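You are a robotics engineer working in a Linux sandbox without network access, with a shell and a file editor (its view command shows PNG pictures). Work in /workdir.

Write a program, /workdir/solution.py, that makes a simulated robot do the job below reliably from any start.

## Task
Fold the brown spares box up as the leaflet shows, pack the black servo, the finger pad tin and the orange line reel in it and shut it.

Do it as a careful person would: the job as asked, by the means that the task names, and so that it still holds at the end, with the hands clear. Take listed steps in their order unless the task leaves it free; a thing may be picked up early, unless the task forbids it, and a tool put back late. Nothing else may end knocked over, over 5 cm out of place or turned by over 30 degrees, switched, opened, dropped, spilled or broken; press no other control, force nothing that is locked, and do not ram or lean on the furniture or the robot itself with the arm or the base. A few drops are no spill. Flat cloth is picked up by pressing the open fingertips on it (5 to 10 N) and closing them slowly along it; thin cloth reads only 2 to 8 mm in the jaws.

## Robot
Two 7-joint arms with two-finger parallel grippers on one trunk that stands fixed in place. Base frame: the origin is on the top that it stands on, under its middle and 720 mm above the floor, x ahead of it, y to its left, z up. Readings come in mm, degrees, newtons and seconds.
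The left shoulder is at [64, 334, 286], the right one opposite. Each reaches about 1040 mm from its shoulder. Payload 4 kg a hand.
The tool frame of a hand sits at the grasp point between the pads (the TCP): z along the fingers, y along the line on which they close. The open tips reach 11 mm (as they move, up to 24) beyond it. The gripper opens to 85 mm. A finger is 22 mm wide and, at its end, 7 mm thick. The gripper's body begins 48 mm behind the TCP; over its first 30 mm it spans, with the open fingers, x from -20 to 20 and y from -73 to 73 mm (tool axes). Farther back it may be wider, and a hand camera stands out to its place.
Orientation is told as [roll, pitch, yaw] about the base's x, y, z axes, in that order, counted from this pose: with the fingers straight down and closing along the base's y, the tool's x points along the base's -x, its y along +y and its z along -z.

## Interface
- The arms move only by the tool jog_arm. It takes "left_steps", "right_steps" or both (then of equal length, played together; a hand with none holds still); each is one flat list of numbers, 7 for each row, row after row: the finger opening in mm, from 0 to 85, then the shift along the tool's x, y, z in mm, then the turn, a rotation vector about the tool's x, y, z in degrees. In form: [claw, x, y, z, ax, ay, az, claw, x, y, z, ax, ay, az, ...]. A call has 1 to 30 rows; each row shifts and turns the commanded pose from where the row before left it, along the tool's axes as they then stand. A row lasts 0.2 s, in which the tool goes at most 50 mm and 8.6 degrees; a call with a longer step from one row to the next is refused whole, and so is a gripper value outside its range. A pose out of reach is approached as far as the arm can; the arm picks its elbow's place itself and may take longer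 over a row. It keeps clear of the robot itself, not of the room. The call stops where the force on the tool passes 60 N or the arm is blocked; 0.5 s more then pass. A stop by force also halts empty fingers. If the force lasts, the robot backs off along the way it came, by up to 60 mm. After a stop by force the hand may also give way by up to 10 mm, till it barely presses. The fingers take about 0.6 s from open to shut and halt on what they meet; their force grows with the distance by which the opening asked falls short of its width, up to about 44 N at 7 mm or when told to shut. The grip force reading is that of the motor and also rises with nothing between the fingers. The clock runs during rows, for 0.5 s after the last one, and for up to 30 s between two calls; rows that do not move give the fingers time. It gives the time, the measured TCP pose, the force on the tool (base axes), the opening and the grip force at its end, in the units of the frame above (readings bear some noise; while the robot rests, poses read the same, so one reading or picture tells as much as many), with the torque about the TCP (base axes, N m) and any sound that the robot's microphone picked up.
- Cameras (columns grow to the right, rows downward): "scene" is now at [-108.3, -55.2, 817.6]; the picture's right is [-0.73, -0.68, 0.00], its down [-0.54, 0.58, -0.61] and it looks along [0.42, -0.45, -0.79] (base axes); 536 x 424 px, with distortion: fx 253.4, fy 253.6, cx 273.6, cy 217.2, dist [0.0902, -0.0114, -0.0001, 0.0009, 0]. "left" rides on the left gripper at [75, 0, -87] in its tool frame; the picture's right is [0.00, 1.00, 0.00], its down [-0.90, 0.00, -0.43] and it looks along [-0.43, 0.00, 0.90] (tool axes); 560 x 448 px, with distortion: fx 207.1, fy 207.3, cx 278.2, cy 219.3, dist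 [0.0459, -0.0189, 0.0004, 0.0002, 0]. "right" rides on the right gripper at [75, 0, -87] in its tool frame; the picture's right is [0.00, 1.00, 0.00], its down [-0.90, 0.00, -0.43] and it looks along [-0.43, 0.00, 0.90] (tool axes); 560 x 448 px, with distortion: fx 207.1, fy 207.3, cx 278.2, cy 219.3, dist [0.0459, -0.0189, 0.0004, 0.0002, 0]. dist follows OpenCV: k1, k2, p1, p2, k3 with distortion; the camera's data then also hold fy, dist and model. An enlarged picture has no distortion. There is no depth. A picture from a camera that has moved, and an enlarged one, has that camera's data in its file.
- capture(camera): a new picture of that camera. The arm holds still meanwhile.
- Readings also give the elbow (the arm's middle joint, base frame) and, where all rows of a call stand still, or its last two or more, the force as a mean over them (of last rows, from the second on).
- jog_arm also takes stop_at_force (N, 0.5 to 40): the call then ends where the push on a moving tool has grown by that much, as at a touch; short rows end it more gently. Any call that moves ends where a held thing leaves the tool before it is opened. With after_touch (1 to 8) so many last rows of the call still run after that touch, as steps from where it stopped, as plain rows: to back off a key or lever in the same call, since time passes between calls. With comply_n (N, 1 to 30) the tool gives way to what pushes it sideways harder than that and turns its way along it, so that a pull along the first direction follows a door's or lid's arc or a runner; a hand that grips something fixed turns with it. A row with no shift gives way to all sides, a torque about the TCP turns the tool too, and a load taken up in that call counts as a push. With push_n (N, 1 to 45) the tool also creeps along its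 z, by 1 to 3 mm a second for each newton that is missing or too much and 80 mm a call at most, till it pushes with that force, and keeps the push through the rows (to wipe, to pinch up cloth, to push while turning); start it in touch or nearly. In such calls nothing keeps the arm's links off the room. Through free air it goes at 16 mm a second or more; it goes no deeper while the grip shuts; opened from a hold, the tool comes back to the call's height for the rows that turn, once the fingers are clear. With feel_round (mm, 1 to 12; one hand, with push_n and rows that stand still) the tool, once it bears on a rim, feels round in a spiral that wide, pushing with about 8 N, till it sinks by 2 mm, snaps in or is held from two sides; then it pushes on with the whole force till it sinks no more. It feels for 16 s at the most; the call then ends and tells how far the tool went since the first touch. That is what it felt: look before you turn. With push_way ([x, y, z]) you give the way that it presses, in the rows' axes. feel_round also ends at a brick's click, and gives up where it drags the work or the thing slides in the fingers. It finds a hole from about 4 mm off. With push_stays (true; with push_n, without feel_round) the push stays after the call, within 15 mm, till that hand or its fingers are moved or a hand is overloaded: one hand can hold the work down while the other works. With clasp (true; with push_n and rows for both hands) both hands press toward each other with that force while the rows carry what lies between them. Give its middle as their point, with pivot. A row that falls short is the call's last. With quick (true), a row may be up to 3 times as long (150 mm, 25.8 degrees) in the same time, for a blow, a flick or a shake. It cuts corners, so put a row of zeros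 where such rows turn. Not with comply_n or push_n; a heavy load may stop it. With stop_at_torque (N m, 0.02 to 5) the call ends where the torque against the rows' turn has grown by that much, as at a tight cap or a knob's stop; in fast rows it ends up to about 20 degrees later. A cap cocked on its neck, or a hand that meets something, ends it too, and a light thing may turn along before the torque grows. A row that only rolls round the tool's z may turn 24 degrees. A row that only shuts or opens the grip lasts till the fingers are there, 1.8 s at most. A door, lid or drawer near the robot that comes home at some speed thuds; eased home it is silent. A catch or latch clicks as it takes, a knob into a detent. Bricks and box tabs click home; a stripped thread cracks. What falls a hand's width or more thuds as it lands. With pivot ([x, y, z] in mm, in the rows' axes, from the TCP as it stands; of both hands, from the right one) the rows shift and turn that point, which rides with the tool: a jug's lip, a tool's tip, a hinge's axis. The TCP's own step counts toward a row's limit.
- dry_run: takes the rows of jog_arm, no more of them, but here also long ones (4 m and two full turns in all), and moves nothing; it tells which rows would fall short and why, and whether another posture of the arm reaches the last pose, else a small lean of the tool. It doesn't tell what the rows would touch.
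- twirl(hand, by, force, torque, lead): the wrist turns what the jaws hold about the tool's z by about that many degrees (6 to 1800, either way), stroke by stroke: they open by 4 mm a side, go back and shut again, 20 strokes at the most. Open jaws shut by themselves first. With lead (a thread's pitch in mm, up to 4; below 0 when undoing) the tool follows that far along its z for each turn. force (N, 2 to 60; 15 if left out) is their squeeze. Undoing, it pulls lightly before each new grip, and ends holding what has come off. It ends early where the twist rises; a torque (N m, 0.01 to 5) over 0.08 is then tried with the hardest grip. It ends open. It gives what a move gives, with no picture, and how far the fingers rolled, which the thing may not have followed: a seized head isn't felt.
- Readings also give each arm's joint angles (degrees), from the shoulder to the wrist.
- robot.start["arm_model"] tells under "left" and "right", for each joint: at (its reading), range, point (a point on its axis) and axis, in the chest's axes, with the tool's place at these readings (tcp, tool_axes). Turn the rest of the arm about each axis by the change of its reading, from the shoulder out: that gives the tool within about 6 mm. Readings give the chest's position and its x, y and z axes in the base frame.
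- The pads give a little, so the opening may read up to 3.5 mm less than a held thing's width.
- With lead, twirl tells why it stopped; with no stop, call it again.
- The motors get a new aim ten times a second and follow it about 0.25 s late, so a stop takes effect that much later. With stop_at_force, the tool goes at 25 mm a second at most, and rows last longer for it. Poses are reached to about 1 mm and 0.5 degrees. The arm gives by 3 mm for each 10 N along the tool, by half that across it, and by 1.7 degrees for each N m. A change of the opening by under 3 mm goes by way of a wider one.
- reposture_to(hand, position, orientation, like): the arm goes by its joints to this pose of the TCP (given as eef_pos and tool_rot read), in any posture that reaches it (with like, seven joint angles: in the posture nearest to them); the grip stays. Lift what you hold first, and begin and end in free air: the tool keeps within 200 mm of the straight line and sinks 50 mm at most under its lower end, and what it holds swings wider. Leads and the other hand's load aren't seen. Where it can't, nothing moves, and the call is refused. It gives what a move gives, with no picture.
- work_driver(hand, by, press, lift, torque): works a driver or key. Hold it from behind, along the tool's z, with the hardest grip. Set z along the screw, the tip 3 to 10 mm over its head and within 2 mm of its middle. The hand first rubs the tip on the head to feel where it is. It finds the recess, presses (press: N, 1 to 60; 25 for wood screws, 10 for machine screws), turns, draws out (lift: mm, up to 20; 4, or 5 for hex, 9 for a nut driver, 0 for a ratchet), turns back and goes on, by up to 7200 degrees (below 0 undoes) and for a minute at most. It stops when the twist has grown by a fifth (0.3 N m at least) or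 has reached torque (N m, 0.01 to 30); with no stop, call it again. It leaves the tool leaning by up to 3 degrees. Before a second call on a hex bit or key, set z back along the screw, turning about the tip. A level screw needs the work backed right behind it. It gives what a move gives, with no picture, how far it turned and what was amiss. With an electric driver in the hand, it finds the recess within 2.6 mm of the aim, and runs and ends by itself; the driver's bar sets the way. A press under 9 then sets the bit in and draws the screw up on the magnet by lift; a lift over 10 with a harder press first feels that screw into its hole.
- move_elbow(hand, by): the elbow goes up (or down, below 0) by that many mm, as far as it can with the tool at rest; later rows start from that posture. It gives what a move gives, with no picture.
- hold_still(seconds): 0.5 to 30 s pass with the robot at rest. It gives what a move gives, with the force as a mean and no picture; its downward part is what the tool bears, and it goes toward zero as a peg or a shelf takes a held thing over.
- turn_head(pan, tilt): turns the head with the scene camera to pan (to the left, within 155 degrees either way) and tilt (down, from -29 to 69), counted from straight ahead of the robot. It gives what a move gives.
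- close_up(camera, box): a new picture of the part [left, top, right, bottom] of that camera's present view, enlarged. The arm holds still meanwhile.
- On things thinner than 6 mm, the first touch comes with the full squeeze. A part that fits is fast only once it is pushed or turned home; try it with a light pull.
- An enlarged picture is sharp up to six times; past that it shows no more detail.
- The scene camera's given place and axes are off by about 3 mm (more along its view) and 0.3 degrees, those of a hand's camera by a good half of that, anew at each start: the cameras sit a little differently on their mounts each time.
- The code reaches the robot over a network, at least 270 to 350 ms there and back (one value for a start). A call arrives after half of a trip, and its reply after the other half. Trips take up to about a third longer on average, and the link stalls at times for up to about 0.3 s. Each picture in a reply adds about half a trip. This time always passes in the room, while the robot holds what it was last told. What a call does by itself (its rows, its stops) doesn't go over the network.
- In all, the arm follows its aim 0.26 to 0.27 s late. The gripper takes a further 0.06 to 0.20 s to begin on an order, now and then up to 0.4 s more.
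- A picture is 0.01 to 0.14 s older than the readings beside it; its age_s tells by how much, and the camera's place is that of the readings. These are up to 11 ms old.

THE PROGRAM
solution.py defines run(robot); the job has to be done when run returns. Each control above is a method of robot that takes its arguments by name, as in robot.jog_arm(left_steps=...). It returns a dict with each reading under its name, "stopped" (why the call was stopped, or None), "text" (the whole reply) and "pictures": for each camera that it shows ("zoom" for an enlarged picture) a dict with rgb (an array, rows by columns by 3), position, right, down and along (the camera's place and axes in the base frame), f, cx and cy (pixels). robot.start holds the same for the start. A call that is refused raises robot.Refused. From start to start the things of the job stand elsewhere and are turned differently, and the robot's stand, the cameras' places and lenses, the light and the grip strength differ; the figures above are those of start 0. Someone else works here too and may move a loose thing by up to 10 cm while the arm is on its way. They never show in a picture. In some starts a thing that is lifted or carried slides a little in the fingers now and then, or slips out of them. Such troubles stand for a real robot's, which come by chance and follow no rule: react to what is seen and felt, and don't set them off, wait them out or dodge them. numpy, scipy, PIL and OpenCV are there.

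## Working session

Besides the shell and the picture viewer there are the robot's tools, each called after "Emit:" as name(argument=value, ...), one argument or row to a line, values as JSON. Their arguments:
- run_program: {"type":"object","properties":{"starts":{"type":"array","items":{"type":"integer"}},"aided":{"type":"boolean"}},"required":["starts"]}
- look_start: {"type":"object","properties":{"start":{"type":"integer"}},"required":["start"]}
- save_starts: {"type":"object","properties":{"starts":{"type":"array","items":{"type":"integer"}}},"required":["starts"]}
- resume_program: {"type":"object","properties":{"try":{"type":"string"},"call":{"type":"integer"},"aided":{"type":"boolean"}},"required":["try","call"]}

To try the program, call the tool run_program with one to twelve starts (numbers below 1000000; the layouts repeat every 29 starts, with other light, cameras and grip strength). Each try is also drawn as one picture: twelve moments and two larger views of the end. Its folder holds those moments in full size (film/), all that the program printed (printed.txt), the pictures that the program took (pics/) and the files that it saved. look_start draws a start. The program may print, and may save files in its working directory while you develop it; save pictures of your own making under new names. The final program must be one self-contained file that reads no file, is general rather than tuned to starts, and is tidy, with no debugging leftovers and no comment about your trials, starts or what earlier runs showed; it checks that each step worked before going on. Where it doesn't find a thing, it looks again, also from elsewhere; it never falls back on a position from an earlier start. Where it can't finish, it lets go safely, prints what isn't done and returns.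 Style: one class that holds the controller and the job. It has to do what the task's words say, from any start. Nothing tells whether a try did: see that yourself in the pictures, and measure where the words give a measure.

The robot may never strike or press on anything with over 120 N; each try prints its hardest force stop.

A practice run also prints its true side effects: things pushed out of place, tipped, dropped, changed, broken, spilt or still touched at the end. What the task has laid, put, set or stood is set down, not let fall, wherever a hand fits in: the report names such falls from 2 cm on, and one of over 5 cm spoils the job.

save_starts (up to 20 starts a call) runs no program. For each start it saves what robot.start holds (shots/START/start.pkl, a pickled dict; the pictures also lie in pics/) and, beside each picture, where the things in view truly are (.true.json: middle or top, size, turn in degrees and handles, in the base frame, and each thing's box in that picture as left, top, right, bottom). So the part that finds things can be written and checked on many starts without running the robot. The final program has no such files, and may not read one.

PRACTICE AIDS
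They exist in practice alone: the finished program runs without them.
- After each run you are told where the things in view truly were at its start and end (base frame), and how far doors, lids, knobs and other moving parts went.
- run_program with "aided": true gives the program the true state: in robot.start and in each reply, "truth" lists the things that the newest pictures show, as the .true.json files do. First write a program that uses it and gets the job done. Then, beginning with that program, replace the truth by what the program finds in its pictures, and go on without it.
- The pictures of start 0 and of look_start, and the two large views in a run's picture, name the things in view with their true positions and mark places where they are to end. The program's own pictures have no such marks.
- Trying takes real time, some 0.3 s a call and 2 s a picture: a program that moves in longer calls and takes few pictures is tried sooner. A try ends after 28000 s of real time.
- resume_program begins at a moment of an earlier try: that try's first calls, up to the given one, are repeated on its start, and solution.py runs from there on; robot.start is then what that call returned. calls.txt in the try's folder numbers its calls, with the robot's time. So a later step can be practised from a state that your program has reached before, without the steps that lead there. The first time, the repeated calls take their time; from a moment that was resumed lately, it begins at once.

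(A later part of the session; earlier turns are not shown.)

```bash
cd /workdir; cat src/d_see.py
```

```text
    # ------------------------------------------------------------------ seeing

    def view(self, picture):
        """A picture freed of distortion, as its projection and masks of the kinds of colour.

        Colours are judged against the green of the table. What the robot hides is left out.
        """
        lens = np.array([(picture["f"], 0, picture["cx"]), (0, picture.get("fy", picture["f"]), picture["cy"]), (0, 0, 1)])
        rgb = cv2.GaussianBlur(picture["rgb"].astype(np.float32), (0, 0), .7) + 4
        rgb = cv2.undistort(rgb, lens, vec(*picture.get("dist", (0,) * 5)))
        seen = cv2.erode((rgb.min(-1) > 3.9).astype(np.uint8), np.ones((3, 3), np.uint8))
        rgb = np.maximum(rgb, 4)
        a, b = np.log(rgb[..., 1] / rgb[..., 0]), np.log(rgb[..., 1] / rgb[..., 2])
        green = (a > .18) & (a < .55) & (b > .1) & (rgb[..., 1] > 45)
        a0, b0, g0 = [np.median(c[green]) for c in (a, b, rgb[..., 1])] if green.sum() > 2000 else (.33, .25, 100)
        a, b, light = a - a0, b - b0, rgb.max(-1) / g0
        view = dict(eye=vec(*picture["position"]), matrix=lens @ [picture["right"], picture["down"], picture["along"]])
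        view["seen"], view["table"] = seen, (np.abs(a) < .15) & (np.abs(b) < .15) & (light > .25) & (seen > 0)
        seen[self.silhouette(view, self.finger_shapes()) > 0] = 0
        for centre, radius in self.robot_balls():
            u, v, depth = self.project(view, centre)
            if depth > radius + 15 and np.hypot(u - lens[0, 2], v - lens[1, 2]) < 3 * lens[0, 0]:
                stretch = np.linalg.norm(centre - view["eye"]) / depth
                cv2.circle(seen, (int(u), int(v)), int(lens[0, 0] * radius * stretch / depth), 0, -1)
        seen = seen > 0
        card = np.clip(-(a + .25) / .12, -1, 1) * (seen & (a > -.72) & (a < .2) & (b > -.13) & (b < .4) & (light > .1))
        view.update(seen=seen, card=card, green=seen & (a > -.15), ground=view["table"] | (card > .9) & (b > 0) & (a > -.62),
                    white=seen & (np.abs(a + .32) < .12) & (b < -.06) & (b > -.35) & (light > .7),
                    orange=seen * (b > -.05) * np.clip(-(a + .56) / .1, 0, 1), purple=seen & (a < -.3) & (b < -.42))
        return view

    def finger_shapes(self):
        """Convex bodies that cover the fingers as they stand."""
        bodies = []
        for hand in HANDS:
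            (p, R), half = self.pose(hand), self.reply[hand + "_gripper_width"] / 2
            tip = np.sqrt(57.5 ** 2 - (half - 5.5) ** 2) - 33
            cuts = [(13, half - 2, half + 9, tip + 1), (14, half - 2, half + 13, tip - 30),
                    (13, half - 2, half + 24, tip - 33), (25, 0, 80, -72)]
            cuts = np.array([[(x, y, z) for x in (-a, a) for y in (b, c)] for a, b, c, z in cuts]).reshape(2, 8, 3)
            bodies += [p + body * (1, side, 1) @ R.T for body in cuts for side in (-1, 1)]
        return bodies

    def robot_balls(self):
        """Middles and radii of balls that cover the trunk, and the arms down to the fingers."""
        bars, balls = self.posts[:-1], []
        for hand in HANDS:
            p, R = self.pose(hand)
            elbow = vec(*self.reply[hand + "_elbow"])
            bars += [(self.shoulder[hand], elbow, 62), (elbow, p - WRIST_TO_TCP * R[:, 2], 54)]
            balls += zip(self.hand_balls(p, R)[8:], HAND_BALLS[8:, 3] + 2)
        return balls + [(centre, radius) for a, b, radius in bars for centre in np.linspace(a, b, 24)]

    def look(self, *cameras):
        views = [self.view(self.call("capture", camera=camera)["pictures"][camera]) for camera in cameras]
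        return [self.crop(view) for view in views] if self.leaflet else views

    def crop(self, view):
        """Leaves out of a view what lies beyond the table's walls, and the leaflet."""
        grid = self.table_grid(0.0, 20.0)
        top = self.silhouette(view, [grid[self.table_gaps(grid).min(-1) > 5]])
        leaflet = np.concatenate(self.leaflet_shape(vec(*self.leaflet[0][:2], heading_of(self.leaflet[1]))))
        middle = leaflet.mean(0)
        free = top > self.silhouette(view, [leaflet + 22 * unit(leaflet - middle)])
        return {key: value * free if np.shape(value) == free.shape else value for key, value in view.items()}

    @staticmethod
    def project(view, points):
        """Pixel columns, rows and depths of base frame points."""
        u, v, depth = np.moveaxis((points - view["eye"]) @ view["matrix"].T, -1, 0)
        return u / np.maximum(depth, 1), v / np.maximum(depth, 1), depth

    def sample(self, view, image, points):
        """Values of an image of this view at base frame points; zero outside it."""
        u, v, depth = self.project(view, points)
        rows, columns = image.shape
        inside = (depth > 1) & (u > 0) & (v > 0) & (u < columns - 1) & (v < rows - 1)
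        return image[np.clip(v + .5, 0, rows - 1).astype(int), np.clip(u + .5, 0, columns - 1).astype(int)] * inside

    def silhouette(self, view, bodies):
        """The mask of what these convex bodies, each a set of points, cover in a view."""
        mask = np.zeros(view["seen"].shape, np.uint8)
        u, v, depth = self.project(view, np.concatenate(bodies))
        pixels, first = (16 * np.c_[u, v]).astype(np.int32), 0
        for body in bodies:
            part = slice(first, first + len(body))
            ahead, first = pixels[part][depth[part] > 10], part.stop
            if len(ahead) > 2:
                cv2.fillConvexPoly(mask, cv2.convexHull(ahead), 1, shift=4)
        return mask

    def fit(self, views, scores, shape, start, strides, finest, doubt=lambda q: 0):
        """Finds the x, y, turn and further angles at which a shape covers most of what the scores favour.

        Gives them with that sum, and with the share of the covered scores that agree.
        """
        scores = [score.astype(np.float32) for score in scores]
        moves = [m for m in itertools.product((-1, 0, 1), repeat=3) if any(m)]
        moves = np.pad(sorted(moves, key=np.count_nonzero), ((0, 0), (0, len(start) - 3)))
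        moves = np.r_[moves, np.eye(len(start))[3:], -np.eye(len(start))[3:]] * strides

        def covered(q, images):
            bodies = shape(q)
            masks = [self.silhouette(view, bodies) for view in views]
            return sum(cv2.mean(image, mask)[0] * cv2.countNonZero(mask) for image, mask in zip(images, masks))

        q, best, scale = start, covered(start, scores) - doubt(start), 1.0
        while scale >= finest:
            before = best
            for move in moves * scale:
                while True:
                    worth = covered(q + move, scores) - doubt(q + move)
                    if worth <= best + .5:
                        break
                    q, best = q + move, worth
            scale = scale if best > before + 5 / scale ** .5 else scale / 2
        return q, best, covered(q, scores) / max(covered(q, [np.abs(score) for score in scores]), 1)

    def table_grid(self, height, spacing=8.0):
        return np.stack(np.broadcast_arrays(np.arange(-500, 1250, spacing)[:, None], np.arange(-1150, 1150, spacing), height), -1)

    def find_table(self, views):
        """The table top as four edges (outward normal, offset), the long one at the robot last."""
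        grid = self.table_grid(0.0)
        top = np.any([self.sample(view, view["table"], grid) for view in views], 0)
        top = cv2.morphologyEx(top.astype(np.uint8), cv2.MORPH_OPEN, np.ones((5, 5), np.uint8))
        count, labels, stats, _ = cv2.connectedComponentsWithStats(top)
        points = grid[np.isin(labels, [i for i in range(1, count) if stats[i, 4] > 400])][:, :2]
        if len(points) < 2000:
            raise Setback("the table top was not seen")
        angles = np.radians(np.arange(0, 90, .5))[:, None] + np.arange(4) * np.pi / 2
        normals = np.stack([np.cos(angles), np.sin(angles)], -1)
        offsets = np.percentile(normals @ points[::3].T, 99.7, axis=-1) + 4
        best = np.argmin((offsets[:, 0] + offsets[:, 2]) * (offsets[:, 1] + offsets[:, 3]))
        edges = np.c_[normals[best], offsets[best]]
        front = np.argmin(edges[:, 2] + 3 * (edges[:, 2] + np.roll(edges[:, 2], 2)))
        self.table = np.roll(edges, 3 - front, 0)

    def densest(self, views, images, height, size, spacing=8.0):
        """The spot over the table around which these images of the views hold most, and their share there."""
        grid = self.table_grid(height, spacing)
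        found = [self.sample(view, image.astype(np.float32), grid) for view, image in zip(views, images)]
        found = np.max(found, 0).clip(0) + np.min(found, 0).clip(None, 0)
        found = cv2.GaussianBlur(found * (self.table_gaps(grid).min(-1) > 0) * (self.trunk_gap(grid * (1, 1, 0)) > 20), (0, 0), size / spacing / 3)
        return grid.reshape(-1, 3)[np.argmax(found)] * (1, 1, 0), found.max()

    @staticmethod
    def placed(bodies, q):
        """Bodies shifted and turned to a place given as x, y and turn."""
        c, s = np.cos(np.radians(q[2])), np.sin(np.radians(q[2]))
        return [body @ ((c, s, 0), (-s, c, 0), (0, 0, 1)) + (q[0], q[1], 0) for body in bodies]

    def leaflet_shape(self, q):
        half, foot, lean, top = LEAFLET
        faces = [np.array([(x, side * foot * (1 - t) + lean * t, top * t) for x in np.linspace(-half, half, 6) for t in (0, .5, 1)])
                 for side in (-1, 1)]
        return self.placed(faces, q)

    def find_leaflet(self, views):
        spot = self.densest(views, [view["white"] for view in views], 130.0, 250)[0]
        scores = [view["white"] * 1.0 - view["green"] for view in views]
        fits = [self.fit(views, scores, self.leaflet_shape, vec(*spot[:2], yaw), (48, 48, 12), .25) for yaw in range(0, 360, 45)]
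        q, _, agreed = self.fit(views, scores, self.leaflet_shape, max(fits, key=lambda f: f[1])[0], (12, 12, 3), .1)
        if agreed < .7:
            raise Setback("the leaflet was not seen")
        self.leaflet = vec(*q[:2], 0), turn(Z, q[2])

    def box_shape(self, q, angles):
        """The panels as sets of points, with the middle of the blank at a slide place."""
        key = tuple(angles.items())
        if key != self.shaped[0]:
            frames = self.panel_frames(angles)
            self.shaped = key, [PANEL_POINTS[name] @ R.T + t - 85 * Y for name, (R, t) in frames.items()]
        return self.placed(self.shaped[1], q)

    def fit_box(self, views, start, angles, stride, finest):
        """Fits the box's place and, in fine strides, the panels that may sag; gives the sum, both and the agreeing share."""
        locked = TRAY if "front wall" in self.done else ()
        loose = [name for name in angles if name not in locked and stride < 10]
        scores, begun = [view["card"] for view in views], vec(*start, *(angles[name] for name in loose))

        def bent(q):
            return {**angles, **dict(zip(loose, q[3:]))}

        q, worth, _ = self.fit(views, scores, lambda q: self.box_shape(q, bent(q)), begun,
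                               stride * vec(1, 1, .25, *[1.5] * len(loose)), finest / stride,
                               lambda q: 2 * np.square(q - begun)[3:].sum())
        shape = self.box_shape(q, bent(q))
        masks = [self.silhouette(view, shape) for view in views]
        wrong = sum(np.clip(score * (1 - 2.0 * mask), 0, 1).sum() for score, mask in zip(scores, masks))
        return worth, q[:3], bent(q), 1 - wrong / max(sum(score.clip(0).sum() for score in scores), 1)

    def search_box(self, views, *known):
        """The rough slide place of the box, near the known ones or anywhere on the table."""
        spot = self.densest(views, [view["card"] > .5 for view in views], 0.0, 400)[0]
        starts = [*known, *(vec(*spot[:2], yaw) for yaw in range(0, 360, 45))]
        fits = [self.fit_box(views, q, angles, 48, 6) for q in starts for angles in self.guesses]
        return max(fits, key=lambda f: f[0])[1]

    def find_box(self, cameras):
        """Looks at the box and finds its place, and which of the guesses at its panels' angles fits best.

        Where the outline does not agree with the pictures, the head looks too and the search goes wider.
        """
        views, q = self.look(*cameras), self.as_slide(self.place)
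        for least in (.975, .94, .88):
            if least == .94:
                q = self.fit_box(views, q, self.guesses[0], 24, 3)[1]
            if least == .88:
                self.face(self.place[0])
                views += self.look("scene")
                q = self.search_box(views, q)
            fits = [self.fit_box(views, q, angles, 4, .5) for angles in self.guesses]
            best = int(np.argmax([fit[0] for fit in fits]))
            _, q, angles, agreed = fits[best]
            if agreed > least:
                self.place, self.angles, self.guesses = self.from_slide(q), angles, [self.guesses[best]]
                return
        raise Setback("the box was not seen")

    def face(self, point):
        """Turns the head toward a point on the table."""
        x, y, z = point - self.head
        self.call("turn_head", pan=float(np.clip(np.degrees(np.arctan2(y, x)), -120, 120)),
                  tilt=float(np.clip(np.degrees(np.arctan2(-z, np.hypot(x, y))), 35, 62)))

    def item_shape(self, name, q, level):
        radius, height = ITEMS[name][1:]
        if name == SERVO:
            outlines = [[(x, y) for x in (-a, a) for y in (b, c)] for a, b, c in SERVO_BLOCKS]
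        else:
            outlines = [[(radius * np.cos(a), radius * np.sin(a)) for a in np.arange(16) * np.pi / 8]]
        return self.placed([np.array([(x, y, level + z) for x, y in outline for z in (0, height)]) for outline in outlines], q)

    def spot_item(self, name, views):
        """Finds a thing roughly, by its colour; tells whether it was seen."""
        colour, enough = ITEM_COLOURS[name]
        marks = [view[colour] - 3.0 * (view["orange"] + view["purple"]) * (name == TIN) for view in views]
        spot, share = self.densest(views, marks, ITEMS[name][2], 45, 4.0)
        if share > enough:
            self.items[name] = spot + CARD * self.on_card(spot) * Z, self.items.get(name, (None, 0.0))[1]
        return share > enough

    def find_item(self, name, views):
        """Finds a thing in close views and fits its outline; tells whether it was seen."""
        if not self.spot_item(name, views):
            return False
        spot = self.items[name][0]
        scores = [(view["seen"] & ~view["ground"]) * 1.0 - view["ground"] for view in views]
        fits = [self.fit(views, scores, lambda q: self.item_shape(name, q, spot[2]), vec(*spot[:2], yaw),
                         (4, 4, 12 * (name == SERVO)), .1) for yaw in (range(0, 360, 45) if name == SERVO else [0])]
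        q, _, agreed = max(fits, key=lambda f: f[1])
        if agreed > .6 and np.linalg.norm(q[:2] - spot[:2]) < 28:
            self.items[name] = vec(*q[:2], spot[2]), q[2]
        return True

    def on_card(self, spot):
        x, y, _ = (spot - self.place[0]) @ self.place[1]
        return abs(x) < 92 and -97 < y < 329

    def lookout(self, views):
        """The hand and the pose from which to see most of the table that these views do not show well."""
        grid = self.table_grid(10.0, 40.0)
        grid = grid[(self.table_gaps(grid).min(-1) > 20) & (self.leaflet_gap(grid) > 0)]
        shown = [self.sample(view, view["seen"], grid) * np.interp(np.linalg.norm(grid - view["eye"], axis=1), (450, 700), (1, .85))
                 for view in views]
        q = np.array(list(itertools.product(np.arange(-120, 121, 20), (300, 420, 540), (290, 400), [0], [0], [0])), float)
        best = []
        for hand in HANDS:
            p, R = self.from_polar(hand, q)
            gain = np.exp(-(np.linalg.norm((p[:, None] - grid)[..., :2], axis=-1) / 220) ** 2) @ (1 - np.max(shown, 0))
            gain *= self.air_gap(hand, p, R, self.aim[hand].width, self.aim[OTHER[hand]]) > 15
            best.append((gain.max(), hand, Aim(p[np.argmax(gain)], R[np.argmax(gain)], self.aim[hand].width)))
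        return max(best, key=lambda entry: entry[0])[1:]

    def seek_items(self, views):
        """Looks for the things whose places are not known, from ever other places."""
        for _ in range(7):
            missing = [name for name in ITEMS if name not in self.items and not self.spot_item(name, views)]
            if not missing:
                return
            hand, aim = self.lookout(views)
            self.bring({hand: aim})
            self.face(aim.p * (1, 1, 0))
            views = views + self.look(hand, "scene")
        raise Setback(f"the {missing[0]} was not seen")
```

```bash
cd /workdir; cat src/e_move.py src/f_carry.py
```

```text
    # ------------------------------------------------------------------ moving

    def call(self, name, **arguments):
        reply = getattr(self.robot, name)(**arguments)
        self.reply = reply if "left_eef_pos" in reply else self.reply
        self.clicks += str(reply.get("heard")).count("click")
        return reply

    def pose(self, hand):
        turned = Rotation.from_euler("xyz", self.reply[hand + "_tool_rot"], degrees=True).as_matrix()
        return vec(*self.reply[hand + "_eef_pos"]), turned @ DOWN

    def force(self, hand):
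        return vec(*self.reply[hand + "_wrist_force"])

    def settle(self, *hands):
        """After a move that was cut short, takes the measured poses as the aims."""
        for hand in hands:
            self.aim[hand] = Aim(*self.pose(hand), self.aim[hand].width)

    def chain(self, hand, angles):
        """The TCP, the tool's axes, the joints' places and the Jacobian at these joint angles."""
        model = self.arm_model[hand]
        R, shift, points, axes = np.eye(3), self.chest, [], []
        for angle, at, point, axis in zip(angles, model["at"], np.array(model["point"]), np.array(model["axis"])):
            points.append(R @ point + shift)
            axes.append(R @ unit(axis))
            R = R @ turn(axis, angle - at)
            shift = points[-1] - R @ point
        p = R @ model["tcp"] + shift
        return p, R @ np.transpose(model["tool_axes"]), np.array(points), np.r_[np.cross(axes, p - points).T, np.transpose(axes)]

    def give(self, hand):
        """The matrix that tells how far a hand yields, where it now is, to a force on it."""
        _, R, _, J = self.chain(hand, self.reply[hand + "_joint angles"])
        return 1e-6 * J[:3] @ J[:3].T + .16 * np.eye(3) + .12 * np.outer(R[:, 2], R[:, 2])

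    def shifted(self, hand, shift, step=45):
        aim = self.aim[hand]
        return aim._replace(p=aim.p + shift, step=step)

    def rows(self, hand, way):
        """The rows that lead a hand through these aims, each with the aim that it reaches."""
        p, R = self.aim[hand][:2]
        rows = []
        for aim in way:
            twist = Rotation.from_matrix(R.T @ aim.R).as_rotvec()
            n = int(np.ceil(max(1, np.linalg.norm(aim.p - p) / aim.step, np.degrees(np.linalg.norm(twist)) / 8.4)))
            shift, part = (aim.p - p) / n, Rotation.from_rotvec(twist / n).as_matrix()
            for _ in range(n):
                row = [aim.width, *(shift @ R), *np.degrees(twist / n)]
                p, R = p + shift, R @ part
                rows.append((row, Aim(p, R, aim.width)))
        return rows

    def move(self, ways, **options):
        """Leads the hands through their lists of aims, together; tells whether they got through."""
        rows = {hand: self.rows(hand, way) for hand, way in ways.items()}
        count = max(map(len, rows.values()))
        for part in rows.values():
            last = part[-1][1]
            part += [([last.width] + [0] * 6, last)] * (count - len(part))
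        for first in range(0, count, 30):
            parts = {hand: part[first:first + 30] for hand, part in rows.items()}
            self.call("jog_arm", **options,
                      **{hand + "_steps": [float(x) for row, _ in part for x in row] for hand, part in parts.items()})
            self.aim.update({hand: part[-1][1] for hand, part in parts.items()})
            if self.reply["stopped"] or any(self.lag(hand) > 8 + np.linalg.norm(self.force(hand)) for hand in rows):
                self.settle(*(HANDS if self.reply["stopped"] else rows))
                return False
        return True

    def must_move(self, ways):
        if not self.move(ways):
            raise Setback(f"a move ended early ({self.reply['stopped'] or 'out of reach'})")

    def lag(self, hand):
        return np.linalg.norm(self.pose(hand)[0] - self.aim[hand].p)

    def polar(self, hand, aim):
        """A pose as bearing, distance and height of the wrist from the shoulder, heading and lean."""
        span = aim.p - WRIST_TO_TCP * aim.R[:, 2] - self.shoulder[hand]
        bearing = np.degrees(np.arctan2(span[1], span[0]))
        local = turn(Z, -bearing) @ aim.R
        lean = -unit(local[:2, 2]) * np.degrees(np.arccos(np.clip(-local[2, 2], -1, 1)))
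        heading, roll = -heading_of(self.tool_turn(0.0, lean).T @ local), self.posture(hand, aim.p, aim.R)[2]
        return vec(bearing, np.hypot(*span[:2]), span[2], roll + wrap(heading - roll), *lean)

    def from_polar(self, hand, q):
        flat = q.reshape(-1, 6)
        about = turn(Z, flat[:, 0])
        R = about @ self.tool_turn(flat[:, 3], flat[:, 4:])
        p = self.shoulder[hand] + about[..., 0] * flat[:, 1:2] + flat[:, 2:3] * Z + WRIST_TO_TCP * R[..., 2]
        return p.reshape(*q.shape[:-1], 3), R.reshape(*q.shape[:-1], 3, 3)

    def air_gap(self, hand, p, R, width, *others):
        """Least clearance of an arm in free air, from everything, with the other arm at these aims."""
        balls, ease = self.arm_shape(hand, p, R, width)
        gap = np.minimum.reduce([ease + 10, self.room_gap(hand, balls), balls[..., :4, 2].min(-1) - 40])
        if self.angles:
            gap = np.minimum(gap, self.card_gap((balls[..., :14, :] - self.place[0]) @ self.place[1], self.angles))
        for other in others:
            gap = np.minimum(gap, self.ball_gap(balls, self.arm_shape(OTHER[hand], *other[:3])[0]) - 8)
        return gap

    def arms_apart(self, hand, aim, other):
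        return self.ball_gap(self.arm_shape(hand, *aim[:3])[0], self.arm_shape(OTHER[hand], *other[:3])[0])

    def route(self, hand, start, goal, other):
        """Aims that lead a hand through free air to its goal, or None."""
        a, b = self.polar(hand, start), self.polar(hand, goal)
        width = max(start.width, goal.width)
        ends = [self.air_gap(hand, *aim[:2], width, other) for aim in (start, goal)]
        if ends[1] < -12 or self.arms_apart(hand, goal, other) < 2:
            return None
        t = np.linspace(0, 1, 25)
        rise = 5 * (np.abs(b - a) / (6, 45, 45, 8, 8, 8)).max()
        need = np.minimum.reduce([ends[0] - 3 + rise * t, ends[1] - 3 + rise * (1 - t), 0 * t + 22])
        bumps = np.stack([np.interp(t, (0, .25, .75, 1), weights) for weights in ((0, 1, 0, 0), (0, 0, 1, 0))], 1)
        line, rng = a + t[:, None] * (b - a), np.random.default_rng(2)
        bend, best = np.zeros((1, 2, 6)), None
        for spread in (1, .6, 3, 1.5, .6, .3, 0):
            q = line + bumps @ bend
            lack = np.maximum(need - self.air_gap(hand, *self.from_polar(hand, q), width, other), 0).max(1)
            cost = lack + (np.abs(np.diff(q, axis=1)) / (6, 45, 45, 8, 8, 8)).max(2).sum(1) / 3
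            k = np.argmin(cost)
            best = (lack[k], q[k], bend[k])
            if lack[k] < 1:
                break
            noise = rng.normal(size=(120, 1, 6)) + .6 * rng.normal(size=(120, 2, 6))
            noise[0] = 0
            bend = bend[k] + spread * noise * (14, 60, 60, 25, 10, 10) * rng.uniform(.3, 1, (120, 1, 1))
        if best[0] > 14:
            return None
        q = best[1]
        effort = np.r_[0, np.cumsum(1e-6 + self.efforts(*self.from_polar(hand, q)))]
        marks = np.linspace(0, effort[-1], int(effort[-1]) + 2)[1:]
        p, R = self.from_polar(hand, np.stack([np.interp(marks, effort, column) for column in q.T], 1))
        return [Aim(*pose, goal.width, 49) for pose in zip(p, R)]

    @staticmethod
    def efforts(p, R):
        """How many rows the stretches between these poses take."""
        angles = np.degrees(Rotation.from_matrix(np.swapaxes(R[:-1], 1, 2) @ R[1:]).magnitude())
        return np.maximum(np.linalg.norm(np.diff(p, axis=0), axis=1) / 44, angles / 7.8)

    def aside(self, hand, *others):
        """A pose out of the way for a hand, on its own side, with the other arm at these aims."""
        q = np.array(list(itertools.product(np.arange(-96, 97, 12), (320, 400, 480), (170, 260, 330),
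                                            (-70, 0, 70), [0], [0])), float)
        p, R = self.from_polar(hand, q)
        gap = self.air_gap(hand, p, R, self.aim[hand].width, *others)
        far = (np.abs(q - self.polar(hand, self.aim[hand])) / (6, 45, 45, 8, 8, 8)).max(1)
        apart = np.min([np.linalg.norm((p - other.p)[:, :2], axis=1) for other in others], 0)
        across = np.maximum(250 - p[:, 1] * np.sign(self.shoulder[hand][1]), 0)
        k = np.argmin(far / 2 + across / 12 - np.minimum(gap, 40) - np.minimum(apart, 350) / 12)
        return Aim(p[k], R[k], self.aim[hand].width)

    def plans(self, goals):
        """Orders of single moves that may bring the hands to their goals, the shortest first."""
        for order in itertools.permutations(goals):
            if len(order) == 2 or self.arms_apart(order[0], goals[order[0]], self.aim[OTHER[order[0]]]) > 70:
                yield [(hand, goals[hand]) for hand in order]
        for order in itertools.permutations(goals):
            hand, other = order[0], OTHER[order[0]]
            yield [(other, self.aside(other, self.aim[hand], goals[hand]))] + [(h, goals[h]) for h in order]
        for order in itertools.permutations(goals):
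            hand, other = order[0], OTHER[order[0]]
            away = self.aside(other, goals[hand])
            yield [(hand, self.aside(hand, self.aim[other], away)), (other, away)] + [(h, goals[h]) for h in order]

    def bring(self, goals):
        """Brings one hand or both through free air to these aims; a hand that is in the way goes aside."""
        for plan in self.plans(goals):
            aims, legs = dict(self.aim), []
            for hand, goal in plan:
                way = self.route(hand, aims[hand], goal, aims[OTHER[hand]])
                if way is None:
                    break
                aims[hand] = goal
                legs += [{hand: part} for part in self.portions(way)]
            else:
                for leg in legs:
                    self.must_move(leg)
                    self.raise_elbows()
                return
        raise Setback("no free way for the arms")

    @staticmethod
    def portions(way, most=14):
        count = -(-len(way) // most)
        return [way[k * len(way) // count:(k + 1) * len(way) // count] for k in range(count)]

    def raise_elbows(self):
        """Puts an elbow that has drifted sideways back on top, where the clearances count on it."""
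        for hand in HANDS:
            off = self.posture(hand, *self.pose(hand))[1] - self.reply[hand + "_elbow"]
            if np.linalg.norm(off) > 80:
                self.call("move_elbow", hand=hand, by=float(off[2] + 30))

    def loaded(self, hand, aim, force, step=5):
        """The aim at which a hand that stands at this aim's pose bears that force; a stretched arm gets less."""
        beyond = self.give(hand) @ force
        return aim._replace(p=aim.p - beyond * min(1, 34 / (np.linalg.norm(beyond) + 1e-9)), step=step)

    def press(self, hand, held, force):
        """The aims that bring a hand down on the card with that force."""
        return [held._replace(p=held.p + 6 * Z, step=30), self.loaded(hand, held, force * Z, 6)]

    def lift_off(self, *hands):
        """Lifts these hands straight up and clear, one after the other."""
        ways, wait = {}, 0
        for hand in hands:
            p = self.pose(hand)[0]
            ways[hand] = [self.aim[hand]] * wait + [self.aim[hand]._replace(p=vec(*p[:2], z), step=step)
                                                    for z, step in ((p[2] + 10, 14), (max(100, p[2] + 55), 25))]
            wait = len(self.rows(hand, ways[hand]))
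        self.must_move(ways)

    def pinch(self, hand, width=0.0):
        """Shuts the fingers on the card where they stand, or opens them that wide."""
        self.pinching = None if width else hand
        self.must_move({hand: [self.aim[hand]._replace(width=width)]})

    # ------------------------------------------------------------------ carrying the things

    def grip_poses(self, name, centres, headings, lean):
        """Tool poses that hold a thing which stands at these places, and their clearances by hand."""
        R = turn(Z, headings + 180.0) @ turn(Y, lean) @ DOWN
        tilt = np.radians(abs(lean))
        p = centres + (5 + 9 * np.cos(tilt) + 11 * np.sin(tilt)) * Z - 12 * R[..., 2]
        width = ITEMS[name][0] + 16
        balls = self.hand_balls(p, R, width)
        near = self.card_gap((balls - self.place[0]) @ self.place[1], self.angles)
        for other, (centre, _) in self.items.items():
            if other != name:
                away = np.linalg.norm((balls[:, :2] - centre)[..., :2], axis=-1).min(1)
                near = np.minimum(near, away - ITEMS[other][1] - 13)
        gaps = {}
        for hand in HANDS:
            shape, ease = self.arm_shape(hand, p[:, None] + np.outer((0, 75), Z), R[:, None], width)
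            gaps[hand] = np.minimum(np.minimum(ease, self.room_gap(hand, shape)).min(1), 2 * near + 8)
        return p, R, gaps

    def plan_carry(self, name, spots, costs):
        """The best hand to take a thing and set it on one of these spots, with both poses and where it ends; or None."""
        centre, yaw = self.items[name]
        headings = yaw + np.arange(0, 360, 180 if name == SERVO else 20)
        spot, heading = np.array(list(itertools.product(range(len(spots)), np.arange(0, 360, 30 if len(spots) > 1 else 10)))).T
        best = (0.0, None)
        for lean in (0.0, 15.0, -15.0, 30.0, -30.0):
            p, R, take = self.grip_poses(name, centre, headings, lean)
            q, Q, leave = self.grip_poses(name, spots[spot], heading, lean)
            for hand in HANDS:
                there = (np.linalg.norm(p + 75 * Z - self.aim[hand].p, axis=1) < 60) & (self.twists(R, self.aim[hand].R) < 12)
                takes = np.minimum(take[hand], 30) + 12 * there * (take[hand] > 5)
                i = np.argmax(takes)
                swing = np.abs(wrap(heading - headings[i])) / 60
                worths = np.minimum(leave[hand], 30) + takes[i] - costs[spot] - swing - (lean / 8) ** 2 + 100
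                j = np.argmax(worths * (leave[hand] > 0))
                if min(take[hand][i], leave[hand][j]) > 0 and worths[j] > best[0]:
                    best = (worths[j], (hand, Aim(p[i], R[i]), Aim(q[j], Q[j]), (spots[spot[j]], yaw + heading[j] - headings[i])))
        return best[1]

    @staticmethod
    def twists(R, other):
        """The angles between tool axes."""
        return np.degrees(np.arccos(np.clip(((R * other).sum((-1, -2)) - 1) / 2, -1, 1)))

    def carry(self, name, spots, costs):
        """Takes a thing and sets it on the best of these spots; tells whether a hand reaches both."""
        hand = None
        for _ in range(5):
            plan = self.plan_carry(name, spots, costs)
            if plan is None:
                return False
            take, leave, end = plan[1:]
            above = Aim(take.p + 75 * Z, take.R, 80)
            if hand == plan[0] and np.linalg.norm(above.p - self.aim[hand].p) < 30 and self.twists(above.R, self.aim[hand].R) < 25:
                break
            hand = plan[0]
            self.bring({hand: above})
            views = self.look(hand)
            if not self.find_item(name, views):
                del self.items[name]
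                self.seek_items(views + self.look("scene"))
                hand = None
        else:
            raise Setback(f"the {name} did not stay where it was seen")
        self.must_move({hand: [above, take._replace(width=80, step=25)]})
        self.carrying = hand, name
        del self.items[name]
        self.must_move({hand: [take._replace(width=ITEMS[name][0] - 11)]})
        self.check_grip()
        self.must_move({hand: [self.shifted(hand, 75 * Z, 25)]})
        self.bring({hand: Aim(leave.p + 75 * Z, leave.R, self.aim[hand].width)})
        self.check_grip()
        self.set_down(leave.p[2])
        self.items[name] = end
        if not self.find_item(name, self.look(hand)):
            del self.items[name]
            raise Setback(f"the {name} was not seen where it was set down")
        return True

    def grips(self):
        hand, name = self.carrying
        return self.reply[hand + "_gripper_width"] > self.aim[hand].width + 2

    def check_grip(self):
        if not self.grips():
            raise Setback(f"the {self.carrying[1]} is not in the hand")

    def set_down(self, height):
        """Lowers what is carried till it is felt to stand, with the TCP about at that height, and lets go."""
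        hand, name = self.carrying
        self.move({hand: [self.shifted(hand, (height + 18 - self.aim[hand].p[2]) * Z, 25)]})
        self.move({hand: [self.shifted(hand, -26 * Z, 2.5)]}, stop_at_force=4)
        self.note("set down", hand)
        self.move({hand: [self.aim[hand]._replace(width=ITEMS[name][0] + 16)]})
        self.carrying = None
        self.lift_off(hand)

    def room_for(self, points, paths):
        """How far points on the table are from where the flat blank goes on these slide paths."""
        origin, axes = self.from_slide(np.concatenate(paths))
        local = np.einsum("kij,nki->nkj", axes, points[:, None] - origin)[..., :2]
        return np.linalg.norm(local - np.clip(local, (-141, -200), (141, 371)), axis=-1).min(1)

    def park(self, name, paths):
        """Sets a thing on a free spot of the table, off these slide paths."""
        spots = self.table_grid(0.0, 30.0).reshape(-1, 3)
        spots = spots[(self.table_gaps(spots).min(-1) > 55) & (self.leaflet_gap(spots) > 80) & (self.trunk_gap(spots) > 70)]
        for other, (centre, _) in self.items.items():
            spots = spots[np.linalg.norm(spots - centre, axis=1) > (105 if other != name else 0)]
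        room = self.room_for(spots, paths)
        far = np.linalg.norm(spots - paths[-1][-1] * (1, 1, 0), axis=1) + np.linalg.norm(spots - self.items[name][0], axis=1) / 2
        costs = np.maximum(110 - room, 0) / 3 + far / 40
        order = [k for k in np.argsort(costs) if room[k] > 78][:240:3]
        if not order or not self.carry(name, spots[order], costs[order]):
            raise Setback(f"no free spot was found for the {name}")

    def clear_way(self, paths, later):
        """Takes the loose things off these slide paths and, where it can, off the later ones too."""
        for name in ITEMS:
            if not self.is_packed(name) and self.room_for(self.items[name][0][None], paths)[0] < 64:
                for count in range(len(later), -1, -1):
                    try:
                        self.park(name, paths + later[:count])
                        break
                    except Setback:
                        if self.carrying or name not in self.items or not count:
                            raise

    def is_packed(self, name):
        return "front wall" in self.done and np.abs((self.items[name][0] - self.place[0]) @ self.place[1]).max() < 66

    def pack(self):
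        """Sets the things in the box; one that no hand can bring there at once is first set down nearer."""
        for name in ITEMS:
            for _ in range(3):
                spot = self.place[0] + self.place[1] @ PACKED[name]
                if not self.is_packed(name) and not self.carry(name, spot[None], np.zeros(1)):
                    self.park(name, [self.as_slide(self.place)[None]])
            if not self.is_packed(name):
                raise Setback(f"the {name} is not in the box")
```

```bash
cd /workdir; cat src/g_drag.py src/g_place.py
```

```text
    # ------------------------------------------------------------------ sliding the blank

    @staticmethod
    def as_slide(place):
        """A place of the box as x and y of the middle of the blank, and its turn."""
        origin, axes = place
        return vec(*(origin + 85 * axes[:, 1])[:2], heading_of(axes))

    @staticmethod
    def from_slide(q):
        axes = turn(Z, q[..., 2].ravel()).reshape(*q.shape[:-1], 3, 3)
        return q * (1, 1, 0) - 85 * axes[..., 1], axes

    def rim(self, angles, spacing=30):
        """Points along the edges of all panels, in the box frame."""
        points = []
        for name, (R, t) in self.panel_frames(angles).items():
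            outline = np.array([(x, y, CARD / 2) for x, y in PANELS[name][3]])
            for a, b in zip(outline, np.roll(outline, 1, 0)):
                points += list(np.linspace(a, b, int(np.linalg.norm(b - a) / spacing) + 1, endpoint=False) @ R.T + t)
        return np.array(points)

    def blank_gap(self, q, rim):
        """Least distance of the blank, at these slide places, from the leaflet, the table's edges and the trunk."""
        origin, axes = self.from_slide(q)
        points = origin[..., None, :] + rim @ np.swapaxes(axes, -1, -2)
        trunk = np.where(rim[:, 2] > 5, self.trunk_gap(points) + 8, 99)
        edges = (self.table_gaps(points) + (0, 0, 0, 80)).min(-1)
        return np.minimum.reduce([self.leaflet_gap(points), edges, trunk]).min(-1)

    def slide_path(self, start, goal, done):
        """Slide places that lead the blank to its goal, clear of the room, and how much clearance they lack."""
        rim, t, rng = self.rim(self.angles_after(done), 45), np.linspace(0, 1, 25), np.random.default_rng(3)
        goal = vec(*goal[:2], start[2] + wrap(goal[2] - start[2]))
        ends = self.blank_gap(np.array([start, goal]), rim)
        rise = np.linalg.norm((goal - start) * (1, 1, 3)) / 8
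        need = np.minimum.reduce([ends[0] - 2 + rise * t, ends[1] - 2 + rise * (1 - t), 0 * t + 25])
        bumps = np.stack([np.interp(t, (0, .25, .75, 1), weights) for weights in ((0, 1, 0, 0), (0, 0, 1, 0))], 1)
        line, bend = start + t[:, None] * (goal - start), np.zeros((1, 2, 3))
        for spread in (1, .5, .25, 0):
            q = line + bumps @ bend
            lack = np.maximum(need - self.blank_gap(q, rim), 0).max(1)
            k = np.argmin(lack + np.linalg.norm(np.diff(q, axis=1) * (1, 1, 3), axis=2).sum(1) / 25)
            if lack[k] < 1:
                break
            noise = rng.normal(size=(60, 1, 3)) + .6 * rng.normal(size=(60, 2, 3))
            noise[0] = 0
            bend = bend[k] + spread * noise * (45, 45, 10 * bool(done))
        return q[k], lack[k]

    def handles(self):
        """Tool poses, in the box frame, that pinch a wall which stands up."""
        poses = []
        for name in ("right side", "left side"):
            if name in self.done:
                point, out = vec(*PANELS[name][1], 26), vec(*PANELS[name][2], 0)
                along = np.cross(Z, out)
                for station, flip, lean in itertools.product((-45, 0, 45), (90, -90), np.linspace(-42, 42, 7)):
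                    R = self.tool_turn(np.degrees(np.arctan2(out[1], out[0])) + flip, lean * along[:2])
                    poses.append((point + (station - .5 * lean) * along - TIP[2] * R[:, 2], R, (lean / 20) ** 2))
        p, R, cost = map(np.array, zip(*poses))
        free = self.card_gap(self.hand_balls(p, R, 36), self.angles, ("right side", "left side")) > 0
        return p[free], R[free], cost[free]

    def slide_poses(self, hand, path):
        """Ways for a hand to take the blank along a path: by a wall, or by a fingertip while all is flat."""
        origin, axes = self.from_slide(path)
        if self.done:
            p, R, cost = self.handles()
            return origin + np.einsum("kij,nj->nki", axes, p), axes @ R[:, None], cost
        spots = [(x, y, CARD) for x in (-50, 0, 50) for y in (-60, 0, 60, 190, 270)]
        ways = list(itertools.product(spots, (-90, 0, 90), (-40, -20, 0, 20, 40), (-25, 0, 25)))
        spot, style = np.array([way[0] for way in ways]), np.array([way[1:] for way in ways], float)
        at = origin + np.einsum("kij,nj->nki", axes, spot)
        span = at - self.shoulder[hand]
        bearing = np.degrees(np.arctan2(span[..., 1], span[..., 0]))
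        R = turn(Z, bearing.ravel()).reshape(*bearing.shape, 3, 3) @ self.tool_turn(style[:, 0], style[:, 1:])[:, None]
        return at + self.tip_offset(R), R, (np.hypot(*style[:, 1:].T) / 12) ** 2 + np.abs(spot[:, 1] - 40) / 30

    def plan_slide(self, path):
        """The hand and its poses that take the blank farthest along a path in one go."""
        best = (0, None, None, None)
        for hand in HANDS:
            p, R, cost = self.slide_poses(hand, path)
            margin, alive = np.full(len(p), 30.0), np.arange(len(p))
            for k in range(len(path)):
                balls, ease = self.arm_shape(hand, p[alive, k][:, None] + np.outer((0, 60), Z), R[alive, k][:, None], 30)
                margin[alive] = np.minimum(margin[alive], np.minimum(ease, self.room_gap(hand, balls)).min(1))
                alive = alive[margin[alive] > 5]
                if not len(alive):
                    break
                i = alive[np.argmax((margin - cost)[alive])]
                worth = 40 * k + margin[i] - cost[i] - np.linalg.norm(p[i, 0] - self.aim[hand].p) / 60
                if k and (best[1] is None or worth > best[0]):
                    best = (worth, hand, p[i, :k + 1], R[i, :k + 1])
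        return best[1:]

    def slide(self, hand, p, R):
        """Takes hold of the blank and slides it through these poses; tells whether it was still there to take."""
        width, before = 36.0 if self.done else 0.0, self.place
        above, way = Aim(p[0] + 60 * Z, R[0], width), [Aim(*pose) for pose in zip(p, R)]
        goals = {hand: above}
        if min(self.arms_apart(hand, aim, self.aim[OTHER[hand]]) for aim in way) < 50 or self.aim[OTHER[hand]].p[2] < 150:
            goals[OTHER[hand]] = self.aside(OTHER[hand], above, *way)
        self.bring(goals)
        self.find_box([hand])
        shift = self.place[0] + self.place[1] @ ((p[0] - before[0]) @ before[1]) - p[0]
        if np.linalg.norm(shift) > 15:
            return False
        way = [aim._replace(p=aim.p + shift * (1 - k / len(way)), step=20) for k, aim in enumerate(way)]
        if self.done:
            self.must_move({hand: [way[0]._replace(p=way[0].p + 50 * Z, width=width)] + [way[0]._replace(width=w) for w in (width, 16, 8)]})
            self.pinch(hand)
            self.must_move({hand: way[1:]})
            self.pinch(hand, width)
        else:
            self.must_move({hand: self.press(hand, way[0], 10)})
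            down = self.aim[hand].p - way[0].p
            self.must_move({hand: [aim._replace(p=aim.p + down, step=14) for aim in way[1:]]})
        self.lift_off(hand)
        return True

    def slide_to(self, goal, names, later):
        """Slides the blank to a slide place, in as many goes as it takes till these steps can be done there."""
        for _ in range(10):
            now = self.as_slide(self.place)
            goal = vec(*goal[:2], goal[2] if self.done else now[2])
            near = self.travel(now, goal) < 9
            if near or self.travel(now, goal) < 60 and self.steps_at(now, self.done, 6.0)[0][:len(names)] == names:
                self.clear_way([now[None]], later)
                return
            path = self.slide_path(now, goal, self.done)[0]
            self.clear_way([path], later)
            length = np.r_[0, np.cumsum(self.travel(path[:-1], path[1:]))]
            marks = np.linspace(0, length[-1], int(length[-1] / 24) + 2)
            path = np.stack([np.interp(marks, length, column) for column in path.T], 1)
            hand, p, R = self.plan_slide(path)
            if hand is None:
                break
            if self.slide(hand, p, R):
                self.place = self.from_slide(path[len(p) - 1])
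                self.find_box([hand])
        raise Setback("the blank could not be slid to where both hands reach it")

    # ------------------------------------------------------------------ choosing where to work

    def step_for(self, name, done):
        """The ways to do a step, with all the card standing that may stand by then."""
        key = name, bool(done)
        if key not in self.steps:
            stage = next(k for k, names in enumerate(STAGES) if name in names)
            angles = self.angles_after([other for names in STAGES[:stage + 1] for other in names if other != name and done])
            build = {"front wall": self.front_step, "back wall": self.back_step, "lid": self.lid_step}
            self.steps[key] = build[name](angles) if name in build else (self.ear_step if "ear" in name else self.flap_step)(name, angles)
        return self.steps[key]

    @staticmethod
    def angles_after(done):
        """The angles at which the panels stand after these steps."""
        angles = {}
        for name in done:
            angles.update(FOLDED[name])
        return angles

    @staticmethod
    def next_steps(done):
        """The steps of which any may come next."""
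        return next(([name for name in names if name not in done] for names in STAGES if set(names) - set(done)), [])

    def score_at(self, name, q, done):
        """How well a step can be done at a slide place; below zero it cannot."""
        key = (name, bool(done), *q.round(1))
        if key not in self.scores:
            rim = self.rim(self.angles_after(done + [name] * (name != "lid")), 60)
            free = self.blank_gap(q, rim[rim[:, 2] > 5]) > 8
            self.scores[key] = self.rate_step(self.step_for(name, done), self.from_slide(q), 0.0)[0] if free else -99.0
        return self.scores[key]

    def steps_at(self, q, done, enough):
        """The steps that can be done in a row at a slide place, and the least of their scores."""
        names, least = [], 35.0
        while True:
            name = next((n for n in self.next_steps(done + names) if self.score_at(n, q, done + names) >= enough), None)
            if name is None:
                return names, least
            least = min(least, self.score_at(name, q, done + names))
            names.append(name)

    def candidates(self, now, done):
        """Slide places near both arms where the blank is clear of the room, the nearer ones likelier first.

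        While all is flat the blank can only be shifted, not turned.
        """
        rng = np.random.default_rng(4)
        q = rng.uniform((40, -620, -180), (620, 480, 180), (40000 if done else 4000, 3))
        q[:, 2] = q[:, 2] if done else now[2]
        q = q[np.maximum(*(np.linalg.norm(q[:, :2] - s[:2], axis=1) for s in self.shoulder.values())) < 880]
        luck, rim = rng.uniform(.4, 1, len(q)), self.rim(self.angles_after(done), 60)
        for part in (rim[::13], rim[::4], rim):
            free = self.blank_gap(q, part) > 20
            q, luck = q[free], luck[free]
        return q[np.argsort(self.travel(now, q) * luck)]

    @staticmethod
    def travel(a, b):
        """How far the blank's ends go between two slide places."""
        return np.hypot(np.linalg.norm((b - a)[..., :2], axis=-1), 3 * wrap((b - a)[..., 2]))

    def places(self, now, done):
        """Choices of where to do the next steps, the best first: the slide path to that place, and those steps."""
        found, rng, rim = [], np.random.default_rng(5), self.rim(self.angles_after(done), 60)

        def consider(q):
            for enough in (8.0, 1.0):
                names, least = self.steps_at(q, done, enough)
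                if names:
                    travel = self.travel(now, q)
                    worth = 12 * len(names) + min(least, 20) - 40 * (least < 8) + min(self.blank_gap(q, rim), 40) / 5
                    found.append((worth - travel / 30 - 10 * (travel > 0), q, names))
                    found.sort(key=lambda entry: -entry[0])
                    return

        begun = len(self.scores)
        for q in [now, *self.candidates(now, done)]:
            consider(q)
            if found and len(self.scores) - begun > (450 if found[0][0] > 10 else 1200):
                break
        for _ in range(40 if found else 0):
            q = found[rng.integers(min(3, len(found)))][1] + rng.normal(size=3) * (18, 18, 6 * bool(done))
            if self.blank_gap(q, rim) > 20:
                consider(q)
        offered = []
        for _, q, names in found[:8] + found[8::6]:
            if len(offered) < 3 and all(self.travel(q, other) > 250 for other in offered):
                path, lack = self.slide_path(now, q, done)
                if lack < 8:
                    offered.append(q)
                    yield path, names

    def plan_work(self, now, done, effort):
        """The slide paths and the steps at the end of each, for all that is left to do; None if there is no way."""
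        if not self.next_steps(done):
            return []
        for path, names in self.places(now, done):
            rest = self.plan_work(path[-1], done + names, effort)
            if rest is not None:
                return [(path, names)] + rest
            if len(self.scores) > effort:
                break
        return None
```

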